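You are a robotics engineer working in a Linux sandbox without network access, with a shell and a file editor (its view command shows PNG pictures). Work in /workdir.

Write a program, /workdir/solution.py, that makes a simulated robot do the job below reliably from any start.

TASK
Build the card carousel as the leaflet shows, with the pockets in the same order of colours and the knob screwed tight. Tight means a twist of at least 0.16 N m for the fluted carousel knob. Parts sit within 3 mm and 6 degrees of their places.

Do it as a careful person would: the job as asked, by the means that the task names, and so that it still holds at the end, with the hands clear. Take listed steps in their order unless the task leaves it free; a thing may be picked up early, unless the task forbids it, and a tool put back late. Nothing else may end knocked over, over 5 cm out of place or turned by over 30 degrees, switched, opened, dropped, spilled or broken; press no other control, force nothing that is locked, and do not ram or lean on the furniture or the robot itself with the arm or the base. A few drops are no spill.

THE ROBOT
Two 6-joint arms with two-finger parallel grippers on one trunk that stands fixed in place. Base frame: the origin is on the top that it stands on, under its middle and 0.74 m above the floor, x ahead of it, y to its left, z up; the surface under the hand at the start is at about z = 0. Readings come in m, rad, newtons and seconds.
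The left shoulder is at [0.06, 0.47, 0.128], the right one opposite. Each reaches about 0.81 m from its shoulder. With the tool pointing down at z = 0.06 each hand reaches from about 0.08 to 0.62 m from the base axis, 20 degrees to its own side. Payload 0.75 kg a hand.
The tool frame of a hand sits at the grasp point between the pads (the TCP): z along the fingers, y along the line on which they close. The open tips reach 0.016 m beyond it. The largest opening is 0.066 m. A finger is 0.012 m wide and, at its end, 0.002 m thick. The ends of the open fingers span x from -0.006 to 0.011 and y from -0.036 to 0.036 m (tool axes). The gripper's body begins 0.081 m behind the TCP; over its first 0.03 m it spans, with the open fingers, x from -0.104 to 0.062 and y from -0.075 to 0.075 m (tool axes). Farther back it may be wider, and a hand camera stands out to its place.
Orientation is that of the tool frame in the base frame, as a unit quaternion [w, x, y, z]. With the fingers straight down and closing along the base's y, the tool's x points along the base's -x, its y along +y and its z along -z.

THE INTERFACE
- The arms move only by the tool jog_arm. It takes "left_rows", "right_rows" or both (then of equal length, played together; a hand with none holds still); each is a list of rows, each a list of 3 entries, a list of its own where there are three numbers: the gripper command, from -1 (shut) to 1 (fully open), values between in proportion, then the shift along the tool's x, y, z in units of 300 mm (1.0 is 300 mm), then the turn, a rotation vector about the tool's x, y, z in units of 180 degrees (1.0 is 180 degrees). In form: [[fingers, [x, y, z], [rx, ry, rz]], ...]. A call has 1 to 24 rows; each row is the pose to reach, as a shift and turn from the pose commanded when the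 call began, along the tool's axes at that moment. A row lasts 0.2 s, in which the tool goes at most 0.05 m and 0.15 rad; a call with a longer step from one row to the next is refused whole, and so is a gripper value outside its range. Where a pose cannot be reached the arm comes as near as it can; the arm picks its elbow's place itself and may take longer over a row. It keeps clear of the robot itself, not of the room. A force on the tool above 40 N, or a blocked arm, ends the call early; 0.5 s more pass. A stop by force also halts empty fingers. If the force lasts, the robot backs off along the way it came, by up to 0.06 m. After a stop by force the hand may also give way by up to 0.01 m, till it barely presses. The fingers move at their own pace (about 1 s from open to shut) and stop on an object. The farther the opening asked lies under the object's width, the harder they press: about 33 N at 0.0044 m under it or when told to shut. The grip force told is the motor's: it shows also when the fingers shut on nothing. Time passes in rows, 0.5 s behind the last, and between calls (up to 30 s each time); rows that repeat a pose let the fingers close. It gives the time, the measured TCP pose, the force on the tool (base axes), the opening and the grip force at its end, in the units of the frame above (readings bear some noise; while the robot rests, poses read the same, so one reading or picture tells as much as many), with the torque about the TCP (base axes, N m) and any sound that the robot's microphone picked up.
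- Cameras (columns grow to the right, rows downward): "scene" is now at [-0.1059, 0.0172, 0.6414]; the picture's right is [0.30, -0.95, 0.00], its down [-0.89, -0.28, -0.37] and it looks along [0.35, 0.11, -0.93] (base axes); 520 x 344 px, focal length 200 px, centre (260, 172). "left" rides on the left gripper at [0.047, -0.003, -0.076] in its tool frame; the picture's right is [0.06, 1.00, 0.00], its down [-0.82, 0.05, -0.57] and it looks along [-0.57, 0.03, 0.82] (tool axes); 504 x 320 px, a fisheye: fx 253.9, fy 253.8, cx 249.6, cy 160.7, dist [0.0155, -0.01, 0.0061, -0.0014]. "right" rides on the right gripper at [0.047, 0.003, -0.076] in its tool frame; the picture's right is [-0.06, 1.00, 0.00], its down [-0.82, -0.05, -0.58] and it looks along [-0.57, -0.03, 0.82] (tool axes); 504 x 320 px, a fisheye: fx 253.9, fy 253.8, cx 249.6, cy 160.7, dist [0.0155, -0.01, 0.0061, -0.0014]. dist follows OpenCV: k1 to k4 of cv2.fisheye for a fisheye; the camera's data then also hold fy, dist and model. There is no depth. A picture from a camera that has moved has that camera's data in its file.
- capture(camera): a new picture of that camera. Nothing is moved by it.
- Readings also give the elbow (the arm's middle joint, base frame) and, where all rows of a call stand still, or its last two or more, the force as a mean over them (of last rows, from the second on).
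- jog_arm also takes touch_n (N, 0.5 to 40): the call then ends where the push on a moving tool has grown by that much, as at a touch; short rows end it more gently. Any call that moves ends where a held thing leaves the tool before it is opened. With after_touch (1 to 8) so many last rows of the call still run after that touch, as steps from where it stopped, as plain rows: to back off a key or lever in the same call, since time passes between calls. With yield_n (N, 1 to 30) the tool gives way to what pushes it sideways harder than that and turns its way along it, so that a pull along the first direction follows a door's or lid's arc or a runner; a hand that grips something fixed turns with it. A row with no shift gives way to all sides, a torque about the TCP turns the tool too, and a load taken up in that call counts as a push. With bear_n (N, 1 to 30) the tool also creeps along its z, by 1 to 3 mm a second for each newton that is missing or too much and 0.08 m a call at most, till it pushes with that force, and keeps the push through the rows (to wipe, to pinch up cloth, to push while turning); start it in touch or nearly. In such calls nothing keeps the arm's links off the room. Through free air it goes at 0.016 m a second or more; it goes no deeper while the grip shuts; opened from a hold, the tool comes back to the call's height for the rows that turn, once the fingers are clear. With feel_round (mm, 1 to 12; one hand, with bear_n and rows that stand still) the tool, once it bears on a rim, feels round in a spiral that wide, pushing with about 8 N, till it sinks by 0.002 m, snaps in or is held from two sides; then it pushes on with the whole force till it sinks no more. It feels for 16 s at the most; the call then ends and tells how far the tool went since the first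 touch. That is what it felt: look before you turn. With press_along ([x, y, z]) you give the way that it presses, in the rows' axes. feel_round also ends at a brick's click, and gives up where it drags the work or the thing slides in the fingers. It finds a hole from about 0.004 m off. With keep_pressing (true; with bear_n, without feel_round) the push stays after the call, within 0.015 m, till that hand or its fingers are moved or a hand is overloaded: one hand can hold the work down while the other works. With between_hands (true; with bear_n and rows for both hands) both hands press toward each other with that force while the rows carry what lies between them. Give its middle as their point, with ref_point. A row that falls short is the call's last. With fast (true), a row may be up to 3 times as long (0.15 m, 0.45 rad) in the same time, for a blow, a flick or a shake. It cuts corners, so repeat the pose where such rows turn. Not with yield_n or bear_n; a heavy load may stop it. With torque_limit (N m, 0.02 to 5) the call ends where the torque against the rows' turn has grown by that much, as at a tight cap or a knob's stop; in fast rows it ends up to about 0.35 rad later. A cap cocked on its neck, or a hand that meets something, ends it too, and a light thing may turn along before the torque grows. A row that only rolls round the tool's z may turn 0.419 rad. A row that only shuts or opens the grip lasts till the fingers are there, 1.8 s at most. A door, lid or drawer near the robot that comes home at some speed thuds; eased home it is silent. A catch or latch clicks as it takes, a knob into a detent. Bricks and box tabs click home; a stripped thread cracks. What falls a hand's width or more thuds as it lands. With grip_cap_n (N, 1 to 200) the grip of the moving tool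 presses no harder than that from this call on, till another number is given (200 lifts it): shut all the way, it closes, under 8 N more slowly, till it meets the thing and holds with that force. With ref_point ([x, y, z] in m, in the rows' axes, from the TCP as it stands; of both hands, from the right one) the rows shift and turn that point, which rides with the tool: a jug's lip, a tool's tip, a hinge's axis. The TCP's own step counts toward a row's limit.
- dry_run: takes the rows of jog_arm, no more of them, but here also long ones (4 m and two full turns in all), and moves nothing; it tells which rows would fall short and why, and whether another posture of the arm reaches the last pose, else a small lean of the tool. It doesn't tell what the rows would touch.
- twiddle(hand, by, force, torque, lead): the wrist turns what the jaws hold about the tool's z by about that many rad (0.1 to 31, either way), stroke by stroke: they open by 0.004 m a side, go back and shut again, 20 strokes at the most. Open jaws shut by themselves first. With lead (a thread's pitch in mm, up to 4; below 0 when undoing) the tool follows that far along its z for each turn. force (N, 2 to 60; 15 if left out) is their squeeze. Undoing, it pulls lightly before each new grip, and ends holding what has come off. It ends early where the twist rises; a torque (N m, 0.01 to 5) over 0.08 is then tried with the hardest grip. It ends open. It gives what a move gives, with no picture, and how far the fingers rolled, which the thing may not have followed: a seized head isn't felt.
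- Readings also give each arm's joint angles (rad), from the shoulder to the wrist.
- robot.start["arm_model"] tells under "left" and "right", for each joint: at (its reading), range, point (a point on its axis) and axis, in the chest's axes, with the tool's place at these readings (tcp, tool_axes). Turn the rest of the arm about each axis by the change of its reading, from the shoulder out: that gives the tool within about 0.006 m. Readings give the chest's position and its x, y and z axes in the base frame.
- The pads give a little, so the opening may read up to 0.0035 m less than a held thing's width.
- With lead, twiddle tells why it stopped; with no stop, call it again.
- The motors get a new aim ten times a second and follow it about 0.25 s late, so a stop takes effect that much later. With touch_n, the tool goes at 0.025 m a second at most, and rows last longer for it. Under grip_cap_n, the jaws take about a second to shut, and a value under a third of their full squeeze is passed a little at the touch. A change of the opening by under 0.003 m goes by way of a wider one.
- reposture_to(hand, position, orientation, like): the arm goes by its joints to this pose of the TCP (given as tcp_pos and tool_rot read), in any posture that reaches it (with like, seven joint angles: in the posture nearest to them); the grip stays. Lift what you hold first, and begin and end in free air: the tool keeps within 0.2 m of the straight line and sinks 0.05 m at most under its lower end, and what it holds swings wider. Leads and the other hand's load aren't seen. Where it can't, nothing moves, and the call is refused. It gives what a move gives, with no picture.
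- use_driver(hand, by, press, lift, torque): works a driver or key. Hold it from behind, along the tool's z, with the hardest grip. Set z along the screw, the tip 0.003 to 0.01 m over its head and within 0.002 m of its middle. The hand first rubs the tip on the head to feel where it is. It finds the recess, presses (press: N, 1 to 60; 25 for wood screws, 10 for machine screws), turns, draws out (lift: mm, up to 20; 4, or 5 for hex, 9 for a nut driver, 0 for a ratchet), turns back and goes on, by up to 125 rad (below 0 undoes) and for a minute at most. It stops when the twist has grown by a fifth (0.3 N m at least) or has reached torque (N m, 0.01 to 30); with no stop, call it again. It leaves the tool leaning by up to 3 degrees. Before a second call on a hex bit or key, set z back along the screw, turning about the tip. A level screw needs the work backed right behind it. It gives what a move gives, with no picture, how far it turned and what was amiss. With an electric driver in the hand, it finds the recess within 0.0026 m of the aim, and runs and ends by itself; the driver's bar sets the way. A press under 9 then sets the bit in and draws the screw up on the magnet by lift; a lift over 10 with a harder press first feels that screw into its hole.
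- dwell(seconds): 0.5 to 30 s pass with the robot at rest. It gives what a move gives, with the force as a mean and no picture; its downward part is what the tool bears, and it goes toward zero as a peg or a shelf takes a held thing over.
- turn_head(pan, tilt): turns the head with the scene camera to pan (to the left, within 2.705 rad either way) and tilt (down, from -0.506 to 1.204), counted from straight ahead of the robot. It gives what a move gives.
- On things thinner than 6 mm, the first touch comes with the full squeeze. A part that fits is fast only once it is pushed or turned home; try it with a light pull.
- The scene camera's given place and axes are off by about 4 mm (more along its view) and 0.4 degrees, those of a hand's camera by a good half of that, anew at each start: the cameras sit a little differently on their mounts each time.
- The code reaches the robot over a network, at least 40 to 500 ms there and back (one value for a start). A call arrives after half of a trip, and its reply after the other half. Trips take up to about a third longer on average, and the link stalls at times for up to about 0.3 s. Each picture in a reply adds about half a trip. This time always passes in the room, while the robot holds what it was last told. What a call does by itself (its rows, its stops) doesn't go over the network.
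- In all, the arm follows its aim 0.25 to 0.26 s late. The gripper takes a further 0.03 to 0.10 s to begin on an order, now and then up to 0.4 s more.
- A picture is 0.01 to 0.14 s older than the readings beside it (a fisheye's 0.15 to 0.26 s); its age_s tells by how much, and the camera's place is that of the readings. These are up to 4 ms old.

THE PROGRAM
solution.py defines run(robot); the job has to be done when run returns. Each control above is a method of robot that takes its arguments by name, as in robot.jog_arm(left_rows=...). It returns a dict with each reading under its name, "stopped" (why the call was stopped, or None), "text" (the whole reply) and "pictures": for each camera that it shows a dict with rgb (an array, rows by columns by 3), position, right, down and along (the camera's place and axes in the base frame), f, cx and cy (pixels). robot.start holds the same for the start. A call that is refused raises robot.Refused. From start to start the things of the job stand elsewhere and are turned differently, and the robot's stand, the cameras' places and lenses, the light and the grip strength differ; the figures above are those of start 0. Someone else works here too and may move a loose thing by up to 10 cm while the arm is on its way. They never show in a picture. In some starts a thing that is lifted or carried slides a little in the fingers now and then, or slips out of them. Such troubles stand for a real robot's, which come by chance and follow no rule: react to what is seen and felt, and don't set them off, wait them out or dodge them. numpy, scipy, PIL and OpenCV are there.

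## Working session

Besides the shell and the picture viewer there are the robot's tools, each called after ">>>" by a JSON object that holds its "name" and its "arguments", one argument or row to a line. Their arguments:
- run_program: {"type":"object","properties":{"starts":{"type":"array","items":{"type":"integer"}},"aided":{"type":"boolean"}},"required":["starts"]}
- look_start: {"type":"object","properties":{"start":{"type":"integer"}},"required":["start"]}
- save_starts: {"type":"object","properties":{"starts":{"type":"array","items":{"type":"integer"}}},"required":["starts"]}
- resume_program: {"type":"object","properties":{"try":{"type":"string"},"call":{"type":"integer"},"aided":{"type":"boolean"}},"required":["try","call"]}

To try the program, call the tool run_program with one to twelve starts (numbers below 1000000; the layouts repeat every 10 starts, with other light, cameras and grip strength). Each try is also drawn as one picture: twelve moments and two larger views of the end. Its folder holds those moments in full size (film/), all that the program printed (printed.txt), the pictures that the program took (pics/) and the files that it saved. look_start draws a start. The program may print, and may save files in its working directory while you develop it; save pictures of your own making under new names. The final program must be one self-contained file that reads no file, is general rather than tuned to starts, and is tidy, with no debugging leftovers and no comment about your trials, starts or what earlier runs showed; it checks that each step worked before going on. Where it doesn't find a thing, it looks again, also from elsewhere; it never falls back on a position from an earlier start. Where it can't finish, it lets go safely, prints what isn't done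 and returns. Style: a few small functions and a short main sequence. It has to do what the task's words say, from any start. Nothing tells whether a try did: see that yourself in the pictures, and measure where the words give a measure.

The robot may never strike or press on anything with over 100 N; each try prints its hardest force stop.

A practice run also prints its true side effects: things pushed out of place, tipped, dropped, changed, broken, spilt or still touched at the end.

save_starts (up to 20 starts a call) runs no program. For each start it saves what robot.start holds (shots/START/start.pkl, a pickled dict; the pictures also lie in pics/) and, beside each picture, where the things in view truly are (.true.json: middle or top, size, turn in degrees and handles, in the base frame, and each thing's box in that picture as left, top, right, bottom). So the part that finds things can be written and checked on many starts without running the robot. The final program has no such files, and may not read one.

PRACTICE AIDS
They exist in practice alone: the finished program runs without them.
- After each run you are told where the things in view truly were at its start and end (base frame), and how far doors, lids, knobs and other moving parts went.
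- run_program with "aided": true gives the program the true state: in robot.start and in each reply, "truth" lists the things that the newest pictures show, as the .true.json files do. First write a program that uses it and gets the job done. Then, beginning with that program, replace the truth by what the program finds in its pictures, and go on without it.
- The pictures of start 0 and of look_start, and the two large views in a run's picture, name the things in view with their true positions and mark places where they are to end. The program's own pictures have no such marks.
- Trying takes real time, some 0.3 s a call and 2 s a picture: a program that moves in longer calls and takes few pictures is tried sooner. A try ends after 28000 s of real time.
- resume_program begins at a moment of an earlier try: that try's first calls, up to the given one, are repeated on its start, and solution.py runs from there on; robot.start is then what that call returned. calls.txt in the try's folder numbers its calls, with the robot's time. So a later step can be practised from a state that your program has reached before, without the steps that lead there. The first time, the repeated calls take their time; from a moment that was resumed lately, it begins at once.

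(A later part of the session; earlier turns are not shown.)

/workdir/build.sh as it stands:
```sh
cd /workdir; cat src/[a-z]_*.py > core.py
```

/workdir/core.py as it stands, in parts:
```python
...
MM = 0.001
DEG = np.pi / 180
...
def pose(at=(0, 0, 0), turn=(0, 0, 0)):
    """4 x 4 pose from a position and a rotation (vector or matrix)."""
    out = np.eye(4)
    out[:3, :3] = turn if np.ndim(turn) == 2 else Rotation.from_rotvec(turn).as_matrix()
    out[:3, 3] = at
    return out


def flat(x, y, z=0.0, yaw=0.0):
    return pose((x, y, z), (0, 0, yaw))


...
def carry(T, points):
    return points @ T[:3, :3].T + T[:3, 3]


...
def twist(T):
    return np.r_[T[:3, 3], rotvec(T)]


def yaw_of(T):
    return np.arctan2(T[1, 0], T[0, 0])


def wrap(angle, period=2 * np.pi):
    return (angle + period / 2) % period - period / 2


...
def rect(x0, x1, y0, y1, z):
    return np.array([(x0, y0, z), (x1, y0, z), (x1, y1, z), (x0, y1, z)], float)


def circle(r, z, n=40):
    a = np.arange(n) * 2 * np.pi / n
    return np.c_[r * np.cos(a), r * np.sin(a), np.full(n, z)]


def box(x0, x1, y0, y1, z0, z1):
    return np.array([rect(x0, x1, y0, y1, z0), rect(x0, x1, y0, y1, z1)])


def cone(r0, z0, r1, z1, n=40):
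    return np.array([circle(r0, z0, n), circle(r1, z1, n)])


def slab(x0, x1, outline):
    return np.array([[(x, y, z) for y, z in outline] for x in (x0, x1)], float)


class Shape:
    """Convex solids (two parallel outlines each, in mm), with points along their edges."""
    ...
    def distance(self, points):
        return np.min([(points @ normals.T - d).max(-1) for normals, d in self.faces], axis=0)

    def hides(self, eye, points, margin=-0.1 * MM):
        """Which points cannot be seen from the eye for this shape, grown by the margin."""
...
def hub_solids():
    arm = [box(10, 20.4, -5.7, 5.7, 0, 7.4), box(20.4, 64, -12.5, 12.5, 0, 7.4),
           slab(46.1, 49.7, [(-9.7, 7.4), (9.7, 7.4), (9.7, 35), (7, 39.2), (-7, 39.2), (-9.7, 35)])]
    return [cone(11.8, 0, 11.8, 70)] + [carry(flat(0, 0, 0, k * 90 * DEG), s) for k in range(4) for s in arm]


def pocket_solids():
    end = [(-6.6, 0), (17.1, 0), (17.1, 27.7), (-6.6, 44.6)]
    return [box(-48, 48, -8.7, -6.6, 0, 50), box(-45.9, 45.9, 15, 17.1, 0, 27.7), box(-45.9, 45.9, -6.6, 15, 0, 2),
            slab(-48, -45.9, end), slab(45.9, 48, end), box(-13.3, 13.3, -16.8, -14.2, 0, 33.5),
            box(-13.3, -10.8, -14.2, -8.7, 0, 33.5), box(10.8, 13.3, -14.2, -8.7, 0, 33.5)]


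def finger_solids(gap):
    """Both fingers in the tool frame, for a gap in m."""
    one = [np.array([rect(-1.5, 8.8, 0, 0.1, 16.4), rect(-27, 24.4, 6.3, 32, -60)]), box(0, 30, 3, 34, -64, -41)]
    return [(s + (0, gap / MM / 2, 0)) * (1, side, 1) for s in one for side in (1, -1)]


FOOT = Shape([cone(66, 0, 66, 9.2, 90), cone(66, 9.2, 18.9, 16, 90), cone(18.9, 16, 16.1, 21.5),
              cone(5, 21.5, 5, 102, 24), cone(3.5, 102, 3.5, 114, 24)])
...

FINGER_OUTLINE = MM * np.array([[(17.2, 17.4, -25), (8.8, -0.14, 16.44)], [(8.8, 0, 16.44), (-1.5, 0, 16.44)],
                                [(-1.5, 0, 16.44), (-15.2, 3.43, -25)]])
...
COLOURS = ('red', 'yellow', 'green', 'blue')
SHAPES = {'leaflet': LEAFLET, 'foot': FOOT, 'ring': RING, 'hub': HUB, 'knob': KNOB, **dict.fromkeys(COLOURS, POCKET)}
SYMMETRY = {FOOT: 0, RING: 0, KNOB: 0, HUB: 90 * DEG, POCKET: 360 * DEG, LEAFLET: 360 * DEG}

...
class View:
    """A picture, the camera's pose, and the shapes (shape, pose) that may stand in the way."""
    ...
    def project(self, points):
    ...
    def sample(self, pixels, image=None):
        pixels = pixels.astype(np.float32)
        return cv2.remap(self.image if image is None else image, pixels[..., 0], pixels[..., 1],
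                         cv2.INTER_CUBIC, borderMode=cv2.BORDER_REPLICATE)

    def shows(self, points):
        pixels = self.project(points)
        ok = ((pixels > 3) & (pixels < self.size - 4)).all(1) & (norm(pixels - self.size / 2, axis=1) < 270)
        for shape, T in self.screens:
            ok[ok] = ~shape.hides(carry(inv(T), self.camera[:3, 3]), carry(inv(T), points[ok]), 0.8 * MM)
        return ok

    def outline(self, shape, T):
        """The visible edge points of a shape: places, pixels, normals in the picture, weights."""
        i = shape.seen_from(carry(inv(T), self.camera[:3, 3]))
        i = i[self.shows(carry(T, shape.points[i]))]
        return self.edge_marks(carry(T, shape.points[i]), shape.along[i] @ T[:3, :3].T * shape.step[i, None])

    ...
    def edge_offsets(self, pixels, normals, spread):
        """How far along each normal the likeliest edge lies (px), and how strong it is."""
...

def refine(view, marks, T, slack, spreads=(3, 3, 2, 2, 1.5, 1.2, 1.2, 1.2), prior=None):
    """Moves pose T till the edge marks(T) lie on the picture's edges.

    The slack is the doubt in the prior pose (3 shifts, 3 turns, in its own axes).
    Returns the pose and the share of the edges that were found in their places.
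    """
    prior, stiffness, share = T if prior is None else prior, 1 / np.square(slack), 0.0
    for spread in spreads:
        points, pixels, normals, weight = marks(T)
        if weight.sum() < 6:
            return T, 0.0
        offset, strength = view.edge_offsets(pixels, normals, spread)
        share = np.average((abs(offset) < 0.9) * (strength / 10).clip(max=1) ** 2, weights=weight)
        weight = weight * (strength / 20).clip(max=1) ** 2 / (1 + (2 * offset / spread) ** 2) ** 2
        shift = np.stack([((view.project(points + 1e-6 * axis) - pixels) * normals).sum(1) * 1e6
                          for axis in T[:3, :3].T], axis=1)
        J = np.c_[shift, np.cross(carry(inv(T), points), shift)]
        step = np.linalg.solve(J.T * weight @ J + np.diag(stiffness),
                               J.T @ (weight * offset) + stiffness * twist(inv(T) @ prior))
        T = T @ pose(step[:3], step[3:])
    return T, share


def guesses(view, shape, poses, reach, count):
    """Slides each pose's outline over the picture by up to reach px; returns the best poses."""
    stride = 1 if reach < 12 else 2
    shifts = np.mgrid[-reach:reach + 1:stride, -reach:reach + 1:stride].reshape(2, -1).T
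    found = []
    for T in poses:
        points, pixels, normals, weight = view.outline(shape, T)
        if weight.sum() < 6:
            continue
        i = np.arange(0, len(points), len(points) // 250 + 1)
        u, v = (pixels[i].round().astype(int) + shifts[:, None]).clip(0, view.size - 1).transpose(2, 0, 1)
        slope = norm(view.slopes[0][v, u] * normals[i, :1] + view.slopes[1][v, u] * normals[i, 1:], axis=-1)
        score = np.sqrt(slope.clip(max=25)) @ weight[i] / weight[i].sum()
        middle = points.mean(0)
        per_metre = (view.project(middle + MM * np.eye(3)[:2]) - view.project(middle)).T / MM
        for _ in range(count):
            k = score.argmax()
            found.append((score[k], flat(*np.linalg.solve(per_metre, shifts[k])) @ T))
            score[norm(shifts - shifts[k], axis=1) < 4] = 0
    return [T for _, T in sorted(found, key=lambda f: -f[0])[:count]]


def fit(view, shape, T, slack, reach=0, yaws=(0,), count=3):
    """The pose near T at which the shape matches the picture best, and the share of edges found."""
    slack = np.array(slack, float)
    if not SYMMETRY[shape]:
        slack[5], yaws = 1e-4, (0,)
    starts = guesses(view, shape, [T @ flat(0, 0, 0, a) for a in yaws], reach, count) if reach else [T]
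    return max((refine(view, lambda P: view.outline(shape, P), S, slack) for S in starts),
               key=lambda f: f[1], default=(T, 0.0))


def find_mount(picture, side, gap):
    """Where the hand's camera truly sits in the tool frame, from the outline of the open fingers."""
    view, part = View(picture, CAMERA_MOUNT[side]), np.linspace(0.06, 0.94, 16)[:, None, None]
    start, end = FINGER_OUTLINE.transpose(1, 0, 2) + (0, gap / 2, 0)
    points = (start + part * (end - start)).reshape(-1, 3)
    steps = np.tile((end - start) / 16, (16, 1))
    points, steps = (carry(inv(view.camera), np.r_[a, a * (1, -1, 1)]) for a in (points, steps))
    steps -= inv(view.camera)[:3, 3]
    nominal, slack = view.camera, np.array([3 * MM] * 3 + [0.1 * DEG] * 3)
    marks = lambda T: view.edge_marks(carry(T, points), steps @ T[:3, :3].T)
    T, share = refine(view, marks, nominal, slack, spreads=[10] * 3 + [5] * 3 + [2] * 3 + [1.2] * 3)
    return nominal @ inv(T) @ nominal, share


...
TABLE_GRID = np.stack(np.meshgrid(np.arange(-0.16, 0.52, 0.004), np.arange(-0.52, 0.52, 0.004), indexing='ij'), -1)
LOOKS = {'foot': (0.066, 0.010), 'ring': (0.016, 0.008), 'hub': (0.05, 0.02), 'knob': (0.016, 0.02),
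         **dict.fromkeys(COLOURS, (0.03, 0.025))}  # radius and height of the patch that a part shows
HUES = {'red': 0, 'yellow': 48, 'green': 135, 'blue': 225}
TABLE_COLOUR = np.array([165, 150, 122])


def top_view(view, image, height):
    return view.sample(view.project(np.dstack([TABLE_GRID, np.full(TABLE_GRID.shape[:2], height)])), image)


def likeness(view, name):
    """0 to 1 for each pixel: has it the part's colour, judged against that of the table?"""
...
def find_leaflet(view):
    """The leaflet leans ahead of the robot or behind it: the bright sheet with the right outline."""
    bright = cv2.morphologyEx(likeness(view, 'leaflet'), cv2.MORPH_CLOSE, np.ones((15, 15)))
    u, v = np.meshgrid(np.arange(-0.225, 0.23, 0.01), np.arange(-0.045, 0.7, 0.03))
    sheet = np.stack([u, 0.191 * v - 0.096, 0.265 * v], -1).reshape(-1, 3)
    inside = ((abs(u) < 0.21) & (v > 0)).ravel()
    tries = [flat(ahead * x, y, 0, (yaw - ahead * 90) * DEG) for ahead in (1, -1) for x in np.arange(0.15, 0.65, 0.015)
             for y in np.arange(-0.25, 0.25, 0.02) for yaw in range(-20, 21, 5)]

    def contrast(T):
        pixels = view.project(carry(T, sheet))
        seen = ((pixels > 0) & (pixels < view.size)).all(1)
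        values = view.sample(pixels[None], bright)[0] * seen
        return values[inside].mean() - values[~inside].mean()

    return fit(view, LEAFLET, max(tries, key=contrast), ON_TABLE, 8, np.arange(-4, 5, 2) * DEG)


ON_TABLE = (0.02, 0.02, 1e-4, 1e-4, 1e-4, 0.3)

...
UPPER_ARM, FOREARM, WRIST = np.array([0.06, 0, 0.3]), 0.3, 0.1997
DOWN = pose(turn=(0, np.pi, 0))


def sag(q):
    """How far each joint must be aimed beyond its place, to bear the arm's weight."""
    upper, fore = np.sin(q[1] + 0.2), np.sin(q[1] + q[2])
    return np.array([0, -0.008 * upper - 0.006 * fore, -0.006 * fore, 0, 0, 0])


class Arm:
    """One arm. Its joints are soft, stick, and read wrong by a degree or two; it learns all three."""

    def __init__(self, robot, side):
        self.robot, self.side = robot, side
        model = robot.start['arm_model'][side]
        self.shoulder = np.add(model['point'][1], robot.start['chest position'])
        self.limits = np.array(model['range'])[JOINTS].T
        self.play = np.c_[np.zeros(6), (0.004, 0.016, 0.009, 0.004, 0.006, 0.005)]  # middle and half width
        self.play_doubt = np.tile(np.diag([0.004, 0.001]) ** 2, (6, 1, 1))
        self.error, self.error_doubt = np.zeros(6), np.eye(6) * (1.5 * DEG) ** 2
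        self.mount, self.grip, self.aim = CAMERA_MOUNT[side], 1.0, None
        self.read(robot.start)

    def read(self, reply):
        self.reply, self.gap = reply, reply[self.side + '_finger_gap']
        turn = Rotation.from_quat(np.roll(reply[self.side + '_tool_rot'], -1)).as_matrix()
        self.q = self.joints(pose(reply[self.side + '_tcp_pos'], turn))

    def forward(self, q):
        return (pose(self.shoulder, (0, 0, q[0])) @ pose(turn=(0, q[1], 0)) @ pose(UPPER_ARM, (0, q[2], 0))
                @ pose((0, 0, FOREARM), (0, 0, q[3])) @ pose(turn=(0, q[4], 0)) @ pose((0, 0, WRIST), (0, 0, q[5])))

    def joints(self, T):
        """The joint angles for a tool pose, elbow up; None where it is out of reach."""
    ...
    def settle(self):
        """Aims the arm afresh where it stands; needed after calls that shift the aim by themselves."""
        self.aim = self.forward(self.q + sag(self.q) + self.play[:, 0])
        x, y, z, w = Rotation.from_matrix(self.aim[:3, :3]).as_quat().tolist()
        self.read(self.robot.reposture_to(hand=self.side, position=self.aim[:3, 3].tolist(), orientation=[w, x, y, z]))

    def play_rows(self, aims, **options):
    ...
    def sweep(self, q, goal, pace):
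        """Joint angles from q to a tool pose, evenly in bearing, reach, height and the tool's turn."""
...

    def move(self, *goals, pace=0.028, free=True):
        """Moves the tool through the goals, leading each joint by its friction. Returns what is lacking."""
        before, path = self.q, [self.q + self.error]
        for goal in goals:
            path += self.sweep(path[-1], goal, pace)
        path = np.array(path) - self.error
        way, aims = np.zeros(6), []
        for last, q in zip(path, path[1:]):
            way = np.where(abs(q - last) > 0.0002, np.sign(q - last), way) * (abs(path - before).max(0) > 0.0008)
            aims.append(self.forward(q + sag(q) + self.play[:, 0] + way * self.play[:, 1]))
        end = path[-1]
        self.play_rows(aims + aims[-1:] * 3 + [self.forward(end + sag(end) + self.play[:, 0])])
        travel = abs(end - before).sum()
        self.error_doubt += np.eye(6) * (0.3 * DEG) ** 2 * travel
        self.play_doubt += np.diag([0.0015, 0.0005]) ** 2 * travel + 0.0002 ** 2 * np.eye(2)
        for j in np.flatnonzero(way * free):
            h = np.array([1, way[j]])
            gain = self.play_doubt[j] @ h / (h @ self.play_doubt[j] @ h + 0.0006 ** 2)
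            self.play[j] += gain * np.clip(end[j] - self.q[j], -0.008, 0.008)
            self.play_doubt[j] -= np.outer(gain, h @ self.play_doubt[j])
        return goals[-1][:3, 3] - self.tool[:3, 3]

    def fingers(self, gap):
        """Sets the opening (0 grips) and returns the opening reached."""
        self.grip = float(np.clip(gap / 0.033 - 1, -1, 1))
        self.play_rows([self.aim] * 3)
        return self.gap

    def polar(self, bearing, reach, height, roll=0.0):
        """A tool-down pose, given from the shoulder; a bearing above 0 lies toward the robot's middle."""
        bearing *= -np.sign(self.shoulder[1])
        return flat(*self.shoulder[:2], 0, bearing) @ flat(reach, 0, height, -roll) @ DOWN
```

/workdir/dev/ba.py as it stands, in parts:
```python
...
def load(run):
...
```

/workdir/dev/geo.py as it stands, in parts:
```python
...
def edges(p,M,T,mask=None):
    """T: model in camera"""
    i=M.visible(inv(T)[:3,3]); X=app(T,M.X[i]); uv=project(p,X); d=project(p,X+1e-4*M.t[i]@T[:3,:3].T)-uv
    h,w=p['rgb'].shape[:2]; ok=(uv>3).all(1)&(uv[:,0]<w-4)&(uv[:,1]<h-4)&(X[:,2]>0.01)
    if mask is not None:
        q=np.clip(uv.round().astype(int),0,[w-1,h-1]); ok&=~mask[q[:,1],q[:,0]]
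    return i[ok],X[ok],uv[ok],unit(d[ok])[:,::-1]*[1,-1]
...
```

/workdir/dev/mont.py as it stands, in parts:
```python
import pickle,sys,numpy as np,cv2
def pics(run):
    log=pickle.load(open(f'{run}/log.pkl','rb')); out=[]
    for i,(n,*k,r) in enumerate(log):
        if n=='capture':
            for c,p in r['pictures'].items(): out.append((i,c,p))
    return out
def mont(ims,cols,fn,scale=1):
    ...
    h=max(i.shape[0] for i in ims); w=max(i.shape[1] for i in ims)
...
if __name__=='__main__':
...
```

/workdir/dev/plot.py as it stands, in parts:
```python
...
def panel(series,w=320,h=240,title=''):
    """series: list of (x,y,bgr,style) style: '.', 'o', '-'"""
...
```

View /workdir/tmp/m.png

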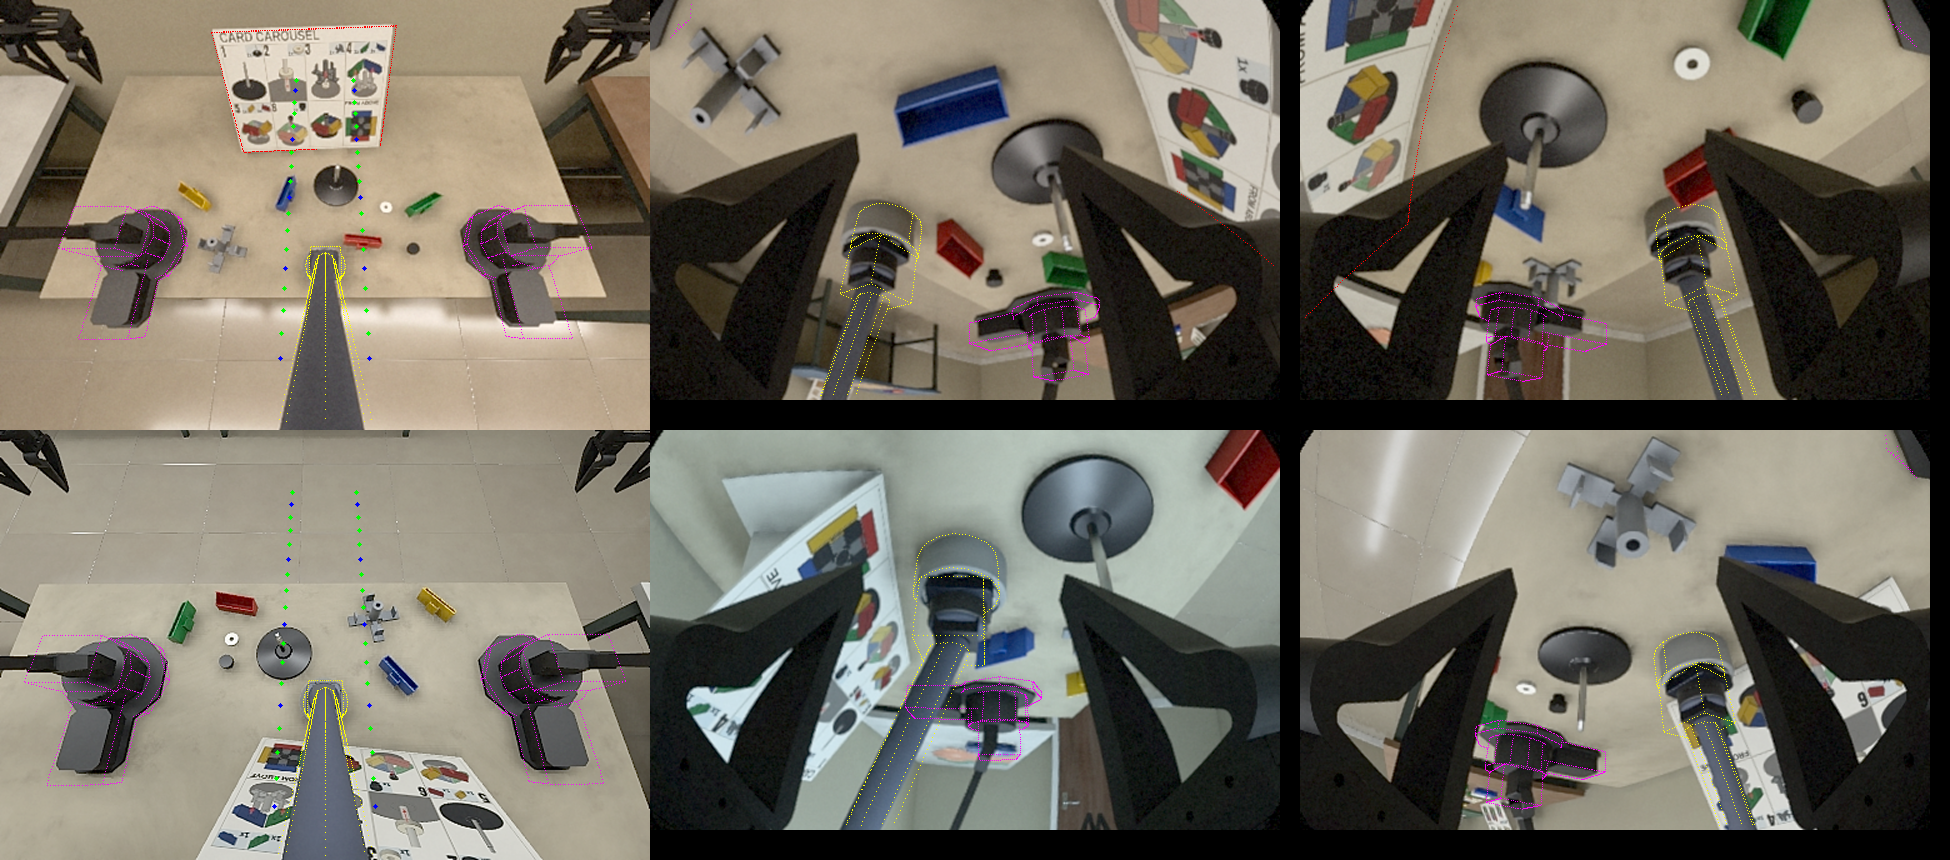

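```bash
cd /workdir
python3 - <<'E'
s=open('src/a_geometry.py').read()
a=s.index('def finger_solids'); b=s.index('FOOT = Shape')
s=s[:a]+'''def foot_solids():
    return [cone(66, 0, 66, 9.2, 90), cone(66, 9.2, 18.9, 16, 90), cone(18.9, 16, 16.1, 21.5),
            cone(5, 21.5, 5, 102, 24), cone(3.5, 102, 3.5, 114, 24)]


'''+s[b:]
a=s.index('FOOT = Shape'); b=s.index('FINGER_OUTLINE')
s=s[:a]+'''RING_SEAT, HUB_SEAT, POCKET_SEAT, KNOB_SEAT, POST_TOP, TONGUE_TOP = MM * np.array([21.5, 30, 37.4, 102, 114, 69.2])
POCKET_RADIUS = 59.35 * MM

FOOT = Shape(foot_solids())
RING = Shape([cone(16, 0, 16, 8.2)], holes=[circle(5.4, 8.2)])
HUB = Shape(hub_solids(), holes=[circle(5.3, 70)])
POCKET = Shape(pocket_solids())
KNOB = Shape([cone(10.7, 0, 10.7, 13), cone(15.4, 13, 15.4, 27)])
STAND = Shape(foot_solids() + [solid + (0, 0, HUB_SEAT / MM) for solid in hub_solids()])
LEAFLET = Shape([slab(-210, 210, [(-96, 0), (-95, 0), (38, 265), (37, 265)])], spacing=8)
MAST = Shape([cone(47, 0, 47, 48, 16), box(-34, 30, -33, 33, 48, 115),
              np.array([circle(21, 115, 8) - (5, 0, 0), circle(21, 560, 8) - (180, 0, 0)])], spacing=20)
ARM_BASE = Shape([cone(108, 0, 108, 18, 8), cone(72, 18, 72, 85, 12), cone(60, 85, 60, 160, 12),
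                  box(-205, 0, -50, 50, 0, 55)], spacing=20)
FINGER = Shape([np.array([rect(-1.5, 8.8, 0, 0.1, 16.4), rect(-27, 24.4, 6.3, 32, -60)]), box(0, 30, 3, 34, -64, -41)],
               spacing=4)
PALM = Shape([box(-30, 35, -75, 75, -130, -81), box(-104, 62, -30, 30, -150, -78)], spacing=10)

'''+s[b:]
s=s.replace("SYMMETRY = {FOOT: 0, RING: 0, KNOB: 0, HUB: 90 * DEG, POCKET: 360 * DEG, LEAFLET: 360 * DEG}",
"SYMMETRY = {FOOT: 0, RING: 0, KNOB: 0, HUB: 90 * DEG, STAND: 90 * DEG, POCKET: 360 * DEG, LEAFLET: 360 * DEG}")
s+='''

def fingers_at(tool, gap):
    return [(FINGER, tool @ np.diag([1, side, 1, 1]) @ flat(0, gap / 2)) for side in (1, -1)]


def clearance(movers, obstacles):
    """The least distance between two lists of (shape, pose)."""
    points = np.vstack([carry(T, shape.points) for shape, T in movers])
    return min(shape.distance(carry(inv(T), points)).min() for shape, T in obstacles)
'''
open('src/a_geometry.py','w').write(s)

s=open('src/b_vision.py').read()
a=s.index('def refine'); b=s.index('def guesses')
s=s[:a]+'''def refine(view, marks, T, doubt, spreads=(3, 3, 2, 2, 1.5, 1.2, 1.2, 1.2)):
    """Moves pose T till the edge marks(T) lie on the picture's edges.

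    The doubt is the covariance of T (3 shifts, 3 turns, in its own axes).
    Returns the pose, the share of the edges that were found in their places, and the doubt that is left.
    """
    prior, stiffness = T, inv(doubt)
    for spread in spreads:
        points, pixels, normals, weight = marks(T)
        if weight.sum() < 6:
            return T, 0.0, doubt
        offset, strength = view.edge_offsets(pixels, normals, spread)
        share = np.average((abs(offset) < 0.9) * (strength / 10).clip(max=1) ** 2, weights=weight)
        weight = weight * (strength / 20).clip(max=1) ** 2 / (1 + (2 * offset / spread) ** 2) ** 2
        shift = np.stack([((view.project(points + 1e-6 * axis) - pixels) * normals).sum(1) * 1e6
                          for axis in T[:3, :3].T], axis=1)
        J = np.c_[shift, np.cross(carry(inv(T), points), shift)]
        left = inv(J.T * weight @ J + stiffness)
        step = left @ (J.T @ (weight * offset) + stiffness @ twist(inv(T) @ prior))
        T = T @ pose(step[:3], step[3:])
    return T, share, left


'''+s[b:]
a=s.index('def fit('); b=s.index('def find_mount')
s=s[:a]+'''def slack(level, height, tilt, yaw):
    """The doubt in a pose, from its scatter in mm and degrees."""
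    return np.diag(np.square([level * MM, level * MM, height * MM, tilt * DEG, tilt * DEG, yaw * DEG]))


def fit(view, shape, T, doubt, reach=0, yaws=(0,), count=3):
    """The pose near T at which the shape matches the picture best; searches reach px and the yaws."""
    yaws = yaws if SYMMETRY[shape] else (0,)
    starts = guesses(view, shape, [T @ flat(0, 0, 0, a) for a in yaws], reach, count) if reach else [T]
    return max((refine(view, lambda P: view.outline(shape, P), S, doubt) for S in starts),
               key=lambda f: f[1], default=(T, 0.0, doubt))


'''+s[b:]
s=s.replace("nominal, slack = view.camera, np.array([3 * MM] * 3 + [0.1 * DEG] * 3)","nominal = view.camera")
s=s.replace("T, share = refine(view, marks, nominal, slack, spreads","T, share, _ = refine(view, marks, nominal, slack(3, 3, 0.1, 0.1), spreads")
s=s.replace("sheet = np.stack([u, 0.191 * v - 0.096, 0.265 * v], -1)","sheet = np.stack([u, 0.133 * v - 0.096, 0.265 * v], -1)")
s=s.replace("np.arange(-4, 5, 2) * DEG)\n","np.arange(-4, 5, 2) * DEG)[:2]\n")
a=s.index('ON_TABLE = ')
s=s[:a]+'''def colour_match(view, like, shape, T):
    """How much more of the part's colour lies inside its outline than round it."""
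    size = 2 * abs(shape.points).max()
    spots = carry(T, shape.points.mean(0)) + np.mgrid[-1:1:41j, -1:1:41j, 0:0:1j][..., 0].transpose(1, 2, 0) * size
    eye = view.camera[:3, 3]
    spots = eye + (spots - eye) * 1.3
    inside = shape.hides(carry(inv(T), eye), carry(inv(T), spots.reshape(-1, 3))).reshape(41, 41)
    shown = view.shows(carry(T, shape.points.mean(0)) + (spots.reshape(-1, 3) - spots[20, 20]) / 1.3).reshape(41, 41)
    around = (cv2.dilate(inside.astype(np.uint8), np.ones((5, 5))) > 0) & ~inside
    values = view.sample(view.project(spots), like)
    return values[inside & shown].sum() / max(1, inside.sum()) - values[around & shown].sum() / max(1, around.sum())


def find_part(view, name):
    """Looks for a loose part in a scene picture: patches of its colour, checked against its shape."""
    (radius, height), shape, like = LOOKS[name], SHAPES[name], likeness(view, name)
    spots = np.c_[TABLE_GRID.reshape(-1, 2), np.full(TABLE_GRID.size // 2, height)]
    patch = top_view(view, like, height)
    blur = lambda r: cv2.GaussianBlur(patch, (0, 0), r / 0.004)
    response = blur(0.6 * radius) - blur(1.3 * radius)
    peaks = np.flatnonzero((response == cv2.dilate(response, np.ones((9, 9)))) & (response > 0.06))
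    peaks = peaks[view.shows(spots[peaks])]
    yaws = np.arange(0, SYMMETRY[shape] + 1e-3, 10 * DEG)
    found = []
    for k in sorted(peaks, key=lambda k: -response.flat[k])[:6 if len(yaws) == 1 else 3]:
        T, share, _ = fit(view, shape, flat(*spots[k, :2]), ON_TABLE, 7, yaws, count=5)
        found.append((T, share, colour_match(view, like, shape, T)))
    return sorted(found, key=lambda f: -f[1] * f[2])
'''
s=s.replace("TABLE_COLOUR = np.array([165, 150, 122])\n","TABLE_COLOUR = np.array([165, 150, 122])\nON_TABLE = slack(20, 0.1, 0.01, 10)\n")
open('src/b_vision.py','w').write(s)

s=open('src/c_arm.py').read()
a=s.index('def sag'); b=s.index('class Arm')
s=s[:a]+'''def lead(q, way):
    """How far each joint must be aimed beyond q, against the arm's weight and, going this way, its friction."""
    reach = 0.306 * np.sin(q[1] + 0.2) + FOREARM * np.sin(q[1] + q[2])
    return np.array([0, 3 - 56 * reach, -6, 0, 0, 0]) / 1000 + way * np.array([2, 4 + 35 * reach, 8, 1.5, 3, 2]) / 1000


'''+s[b:]
a=s.index("        self.play = "); b=s.index("        self.error, self")
s=s[:a]+"        self.trim = np.zeros(6)\n"+s[b:]
s=s.replace("self.forward(self.q + sag(self.q) + self.play[:, 0])","self.forward(self.q + lead(self.q, 0) + self.trim)")
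a=s.index("    def move("); b=s.index("    def fingers")
s=s[:a]+'''    def move(self, *goals, pace=0.028, free=True):
        """Moves the tool through the goals, leading each joint by its friction. Returns what is lacking."""
        path = [self.q + self.error]
        for goal in goals:
            path += self.sweep(path[-1], goal, pace)
        path = np.array(path) - self.error
        way, aims, end = np.zeros(6), [], path[-1]
        for last, q in zip(path, path[1:]):
            way = np.where(abs(q - last) > 0.0003, np.sign(q - last), way) * (abs(path - self.q).max(0) > 0.001)
            aims.append(self.forward(q + lead(q, way) + self.trim))
        self.play_rows(aims + aims[-1:] * 2 + [self.forward(end + lead(end, 0) + self.trim)])
        self.error_doubt += np.eye(6) * (0.3 * DEG) ** 2 * abs(end - path[0]).sum()
        self.trim += 0.3 * free * abs(way) * (end - self.q).clip(-0.008, 0.008)
        return goals[-1][:3, 3] - self.tool[:3, 3]

    def centre(self, point, target, tolerance=0.35 * MM):
        """Brings a point that rides with the tool over a target, by small steps of the wrist alone."""
        wrist = np.eye(6)[3:5]
        for _ in range(8):
            place = lambda step: carry(self.forward(self.q + self.error + step), point)[:2]
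            miss = target[:2] - place(0)
            if norm(miss) < tolerance:
                break
            step = np.linalg.solve(np.array([place(1e-4 * d) - place(0) for d in wrist]).T * 1e4, miss) @ wrist
            self.play_rows([self.forward(self.joints(self.aim) + step.clip(-0.01, 0.01))] * 2)
        return norm(target[:2] - carry(self.tool, point)[:2])

    def look(self, screens=()):
        picture = self.robot.capture(camera=self.side)['pictures'][self.side]
        view = View(picture, self.tool @ self.mount)
        view.screens = fingers_at(self.tool, self.gap) + list(screens)
        return view

    def locate(self, view, shape, T, doubt, **search):
        """Fits a standing shape. Its seeming tilt and height also tell how wrong the joints read."""
        tool, q = self.tool, self.q + self.error
        J = np.array([twist(inv(T) @ self.forward(q + d) @ inv(tool) @ T) for d in 1e-6 * np.eye(6)]).T * 1e6
        doubt = doubt + J @ self.error_doubt @ J.T
        found, share, left = fit(view, shape, T, doubt, **search)
        if share > GOOD_FIT:
            gain = -self.error_doubt @ J.T @ inv(doubt)
            self.error = self.error + gain @ twist(inv(T) @ found)
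            self.error_doubt -= gain @ (doubt - left) @ gain.T
        return self.tool @ inv(tool) @ found, share

'''+s[b:]
s=s.replace("DOWN = pose(turn=(0, np.pi, 0))\n","DOWN = pose(turn=(0, np.pi, 0))\nGOOD_FIT = 0.5\n")
open('src/c_arm.py','w').write(s)
E
sh build.sh
cat > tmp/t_scene.py <<'E'
import sys,pickle,json,time; sys.path[:0]=['.','dev']
from core import *
from mont import mont
np.set_printoptions(precision=3,suppress=True,linewidth=200)
ims=[]
for i in map(int,sys.argv[1:]):
    s=pickle.load(open(f'shots/{i}/start.pkl','rb')); tr=json.load(open(f'shots/{i}/pics/000_scene.true.json'))['things']
    t0=time.time(); v=View(s['pictures']['scene']); v.screens=[(MAST,np.eye(4))]+[(ARM_BASE,flat(.06,y)) for y in (.47,-.47)]
    im=cv2.resize(s['pictures']['scene']['rgb'][:,:,::-1],None,fx=1.25,fy=1.25)
    def dr(sh,T,c):
        for q in v.outline(sh,T)[1]: cv2.circle(im,tuple(((q+.1)*1.25).round().astype(int).tolist()),0,c,-1)
    L,sh=find_leaflet(v); print(i,'leaflet',L[:2,3],round(yaw_of(L)/DEG),round(sh,2),[(t['centre'],t['yaw']) for t in tr if t['name']=='leaflet'],round(time.time()-t0,1)); dr(LEAFLET,L,(0,255,0))
    v.screens+=[(LEAFLET,L)]; line=[]
    for n in ('foot','hub',*COLOURS,'ring','knob'):
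        f=find_part(v,n); t=[t for t in tr if n in t['name']][0]; out=[]
        for T,sh,r in f[:2]:
            e=(T[:2,3]-t['centre'][:2])*1000; ye=wrap(yaw_of(T)/DEG-t['yaw']-180,SYMMETRY[SHAPES[n]]/DEG or 1e-9)
            out.append(f'[{norm(e):.0f} {ye:.0f}d {sh:.2f} {r:.2f}]' if not out else f'({sh*r:.2f})')
        if f: dr(SHAPES[n],f[0][0],(0,255,0)); v.screens.append((SHAPES[n],f[0][0]))
        line.append(n[:2]+''.join(out))
    print('  ',*line,round(time.time()-t0,1))
    ims.append(im)
mont(ims,3,'tmp/m.png')
E
python3 tmp/t_scene.py $(seq 0 19)
```

```text
0 leaflet [0.467 0.05 ] -88 0.74 [([0.46, 0.045, 0.133], -87.0)] 3.2
   fo[7 -0d 0.91 0.91](0.05) hu[3 -1d 0.87 0.82](0.11) re[7 0d 0.90 0.89](0.06) ye[2 -1d 0.87 0.85] gr[8 -1d 0.79 0.54] bl[5 0d 0.78 0.63] ri[7 0d 0.86 0.72](0.15) kn[8 0d 0.94 0.90](0.12) 11.4
1 leaflet [-0.186 -0.076] 79 0.69 [] 3.3
   fo[6 -0d 0.99 0.78](0.11) hu[7 1d 0.91 0.70](0.05) re[8 0d 0.91 0.93] ye[7 2d 0.96 0.94] gr[8 1d 0.94 0.70] bl[5 -1d 0.97 0.66] ri[7 0d 0.84 0.68](0.05) kn[6 0d 0.97 0.87](0.21) 12.7
2 leaflet [ 0.491 -0.006] -99 0.89 [([0.48, -0.005, 0.133], -99.0)] 2.9
   fo[6 0d 0.90 0.83] hu[6 -1d 0.91 0.82](0.07) re[5 1d 0.86 0.91](0.04) ye[8 0d 0.96 0.90] gr[5 -0d 0.87 0.85] bl[6 0d 0.97 0.88] ri[6 -0d 0.84 0.68](0.12) kn[4 -0d 0.98 0.93](0.23) 12.0
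3 leaflet [ 0.433 -0.056] -87 0.93 [] 3.0
   fo[7 0d 0.90 0.90] hu[6 0d 0.92 0.82](0.07) re[6 -0d 0.89 0.95](0.06) ye[7 -1d 0.91 0.86] gr[7 0d 0.81 0.86] bl[7 -1d 0.92 0.90] ri[6 -0d 0.87 0.69](0.11) kn[6 -0d 0.85 0.93](0.18) 11.9
4 leaflet [ 0.501 -0.011] -99 0.66 [([0.487, -0.009, 0.133], -101.0)] 3.4
   fo[4 0d 0.95 0.76](0.13) hu[6 1d 0.90 0.82](0.10) re[5 2d 0.97 0.91](-0.08) ye[6 1d 0.94 0.84] gr[3 1d 0.92 0.75] bl[10 -1d 0.96 0.83] ri[8 -0d 0.88 0.70](0.11) kn[1 -0d 0.95 0.93](0.23) 12.7
5 leaflet [ 0.446 -0.112] -86 0.73 [] 3.0
   fo[4 0d 0.89 0.90](0.06) hu[328 -4d 0.20 0.25](0.04) re[6 0d 0.90 0.96](0.14) ye[3 -0d 0.91 0.92] gr[6 1d 0.86 0.72] bl[4 -0d 0.95 0.86] ri[6 0d 0.84 0.67](0.15) kn[4 0d 0.87 0.87](0.20) 12.9
6 leaflet [0.429 0.011] -83 0.9 [([0.407, 0.011, 0.133], -83.0)] 3.6
   fo[3 -0d 0.93 0.75](0.10) hu[4 0d 0.90 0.85](0.10) re[2 1d 0.87 0.95](0.13) ye[7 -0d 0.99 0.84] gr[2 -0d 0.90 0.76] bl[6 1d 0.91 0.83] ri[1 -0d 1.00 0.79](0.39) kn[1 0d 0.91 0.92](0.24) 13.5
7 leaflet [ 0.463 -0.048] -95 0.75 [([0.446, -0.046, 0.133], -95.0)] 3.2
   fo[4 0d 0.93 0.86](0.10) hu[4 0d 0.85 0.88](0.13) re[4 -0d 0.88 0.86](0.08) ye[5 1d 0.87 0.90] gr[5 -0d 0.89 0.77] bl[4 2d 0.92 0.82] ri[5 0d 0.89 0.68](0.24) kn[3 -0d 0.90 0.90](0.23) 12.7
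8 leaflet [-0.191 -0.042] 95 0.63 [] 3.2
   fo[2 -0d 0.97 0.68](0.15) hu[6 0d 0.93 0.65](0.02) re[2 0d 0.95 0.89] ye[6 2d 0.95 0.78] gr[4 1d 0.93 0.51] bl[5 1d 0.89 0.53] ri[2 0d 1.00 0.77](0.14) kn[442 -0d 0.62 0.26](0.16) 14.6
9 leaflet [ 0.457 -0.09 ] -93 0.77 [([0.454, -0.096, 0.133], -94.0)] 2.8
   fo[7 -0d 0.96 0.70](0.08) hu[6 0d 0.89 0.83](0.12) re[7 -0d 0.83 0.94](0.07) ye[6 1d 0.88 0.86] gr[7 0d 0.92 0.61] bl[6 -1d 0.94 0.85] ri[7 -0d 0.81 0.71](0.20) kn[6 0d 0.95 0.79](0.29) 13.2
10 leaflet [0.472 0.05 ] -89 0.81 [([0.46, 0.045, 0.133], -87.0)] 3.2
   fo[11 -0d 0.87 0.90](0.06) hu[9 0d 0.93 0.81](0.08) re[8 0d 0.92 0.96] ye[11 -0d 0.91 0.86] gr[9 -0d 0.86 0.66] bl[11 0d 0.90 0.79] ri[10 0d 0.88 0.73](0.19) kn[8 -0d 0.94 0.90](0.09) 12.7
11 leaflet [-0.186 -0.069] 84 0.69 [] 3.2
   fo[3 -0d 0.99 0.71](0.11) hu[2 -0d 0.90 0.73](0.09) re[4 -1d 0.92 0.96] ye[1 1d 0.96 0.95] gr[4 0d 0.95 0.71] bl[0 -0d 0.98 0.65] ri[4 0d 0.82 0.68](0.05) kn[3 0d 0.96 0.77](0.33) 12.0
12 leaflet [ 0.48  -0.001] -98 0.85 [([0.48, -0.005, 0.133], -99.0)] 3.3
   fo[6 0d 0.88 0.84](0.00) hu[6 -0d 0.88 0.85](0.06) re[5 1d 0.85 0.91] ye[7 -0d 0.96 0.90] gr[5 1d 0.79 0.82] bl[5 -0d 0.91 0.80] ri[5 -0d 0.80 0.66](0.09) kn[5 0d 0.97 0.89](0.17) 12.1
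13 leaflet [ 0.441 -0.057] -87 0.85 [] 3.4
   fo[2 0d 0.94 0.80](0.03) hu[3 2d 0.90 0.81](0.08) re[1 -0d 0.88 0.94](0.12) ye[4 -1d 0.94 0.89] gr[2 1d 0.87 0.83] bl[3 0d 0.89 0.78] ri[1 -0d 0.81 0.69](0.26) kn[1 -0d 0.90 0.92](0.16) 12.5
14 leaflet [ 0.495 -0.013] -100 0.77 [([0.487, -0.009, 0.133], -101.0)] 3.9
   fo[3 -0d 0.93 0.75](0.02) hu[2 0d 0.90 0.84](0.13) re[3 1d 0.97 0.92] ye[3 1d 0.93 0.85] gr[3 1d 0.92 0.74] bl[4 -0d 0.96 0.85] ri[4 -0d 0.86 0.67](0.10) kn[2 0d 0.96 0.95](0.17) 11.8
15 leaflet [ 0.418 -0.106] -91 0.63 [] 3.3
   fo[11 -0d 0.86 0.90](0.06) hu[11 -1d 0.90 0.90](0.03) re[12 -0d 0.86 0.96] ye[12 -2d 0.91 0.91](0.81) gr[13 1d 0.90 0.75] bl[12 -1d 0.94 0.84] ri[14 0d 0.84 0.66](0.10) kn[10 -0d 0.88 0.90](0.19) 13.9
16 leaflet [0.425 0.012] -80 0.69 [([0.407, 0.011, 0.133], -83.0)] 3.6
   fo[9 0d 0.93 0.74](0.07) hu[10 -0d 0.90 0.87](0.12) re[9 0d 0.92 0.94](0.12) ye[15 1d 0.93 0.86] gr[8 0d 0.90 0.79] bl[12 0d 0.93 0.77] ri[7 -0d 1.00 0.78](0.38) kn[6 0d 0.93 0.92](0.22) 13.2
17 leaflet [ 0.457 -0.049] -98 0.77 [([0.446, -0.046, 0.133], -95.0)] 3.3
   fo[11 -0d 0.89 0.84](0.14) hu[9 0d 0.90 0.85](0.10) re[9 -1d 0.85 0.89] ye[11 2d 0.95 0.85] gr[14 -1d 0.87 0.79] bl[11 -0d 0.88 0.92] ri[12 -0d 0.84 0.70](0.12) kn[11 -0d 0.90 0.92](0.24) 11.8
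18 leaflet [-0.193 -0.04 ] 96 0.63 [] 3.4
   fo[3 0d 0.96 0.76](0.14) hu[6 1d 0.90 0.60](0.02) re[6 1d 0.93 0.90] ye[5 -0d 0.88 0.87] gr[9 0d 0.91 0.58] bl[4 1d 0.84 0.28] ri[4 -0d 0.85 0.78](0.08) kn[282 0d 0.57 0.50](0.28) 13.2
19 leaflet [ 0.473 -0.092] -93 0.79 [([0.454, -0.096, 0.133], -94.0)] 3.1
   fo[1 -0d 0.95 0.71](0.11) hu[2 1d 0.86 0.84](0.12) re[2 1d 0.80 0.91](0.09) ye[1 -0d 0.84 0.86] gr[3 0d 0.89 0.62] bl[2 -1d 0.93 0.75] ri[4 0d 0.83 0.72](0.24) kn[2 0d 1.00 0.85](0.26) 14.9
```

>>> {"name": "save_starts", "arguments": {
  "starts": [20,21,22,23,24,25,26,27,28,29,30,31,32,33,34,35,36,37,38,39]
}}

```text
shots/20: start.pkl, pics/000_scene.true.json, pics/000_right.true.json, pics/000_left.true.json
shots/21: start.pkl, pics/000_scene.true.json, pics/000_right.true.json, pics/000_left.true.json
shots/22: start.pkl, pics/000_scene.true.json, pics/000_right.true.json, pics/000_left.true.json
shots/23: start.pkl, pics/000_scene.true.json, pics/000_right.true.json, pics/000_left.true.json
shots/24: start.pkl, pics/000_scene.true.json, pics/000_right.true.json, pics/000_left.true.json
shots/25: start.pkl, pics/000_scene.true.json, pics/000_right.true.json, pics/000_left.true.json
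shots/26: start.pkl, pics/000_scene.true.json, pics/000_right.true.json, pics/000_left.true.json
shots/27: start.pkl, pics/000_scene.true.json, pics/000_right.true.json, pics/000_left.true.json
shots/28: start.pkl, pics/000_scene.true.json, pics/000_right.true.json, pics/000_left.true.json
shots/29: start.pkl, pics/000_scene.true.json, pics/000_right.true.json, pics/000_left.true.json
shots/30: start.pkl, pics/000_scene.true.json, pics/000_right.true.json, pics/000_left.true.json
shots/31: start.pkl, pics/000_scene.true.json, pics/000_right.true.json, pics/000_left.true.json
shots/32: start.pkl, pics/000_scene.true.json, pics/000_right.true.json, pics/000_left.true.json
shots/33: start.pkl, pics/000_scene.true.json, pics/000_right.true.json, pics/000_left.true.json
shots/34: start.pkl, pics/000_scene.true.json, pics/000_right.true.json, pics/000_left.true.json
shots/35: start.pkl, pics/000_scene.true.json, pics/000_right.true.json, pics/000_left.true.json
shots/36: start.pkl, pics/000_scene.true.json, pics/000_right.true.json, pics/000_left.true.json
shots/37: start.pkl, pics/000_scene.true.json, pics/000_right.true.json, pics/000_left.true.json
shots/38: start.pkl, pics/000_scene.true.json, pics/000_right.true.json, pics/000_left.true.json
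shots/39: start.pkl, pics/000_scene.true.json, pics/000_right.true.json, pics/000_left.true.json
```

```bash
cd /workdir && cat > tmp/t_col.py <<'E'
import sys,pickle,json,time; sys.path[:0]=['.','dev']
from core import *
from mont import mont
rows=[]
for i in range(40):
    s=pickle.load(open(f'shots/{i}/start.pkl','rb')); tr=json.load(open(f'shots/{i}/pics/000_scene.true.json'))['things']
    v=View(s['pictures']['scene']); ims=[]
    for n in ('foot','hub',*COLOURS,'ring','knob'):
        t=[t for t in tr if n in t['name']][0]; c=v.project(np.array(t['centre']))
        ims.append(cv2.getRectSubPix(s['pictures']['scene']['rgb'][:,:,::-1].copy(),(50,50),tuple(map(float,c))))
    im=np.hstack(ims); cv2.putText(im,str(i),(0,10),0,.35,(0,255,255)); rows.append(im)
mont(rows,4,'tmp/m.png',1.22)
E
python3 tmp/t_col.py
```

```text
(no output)
```

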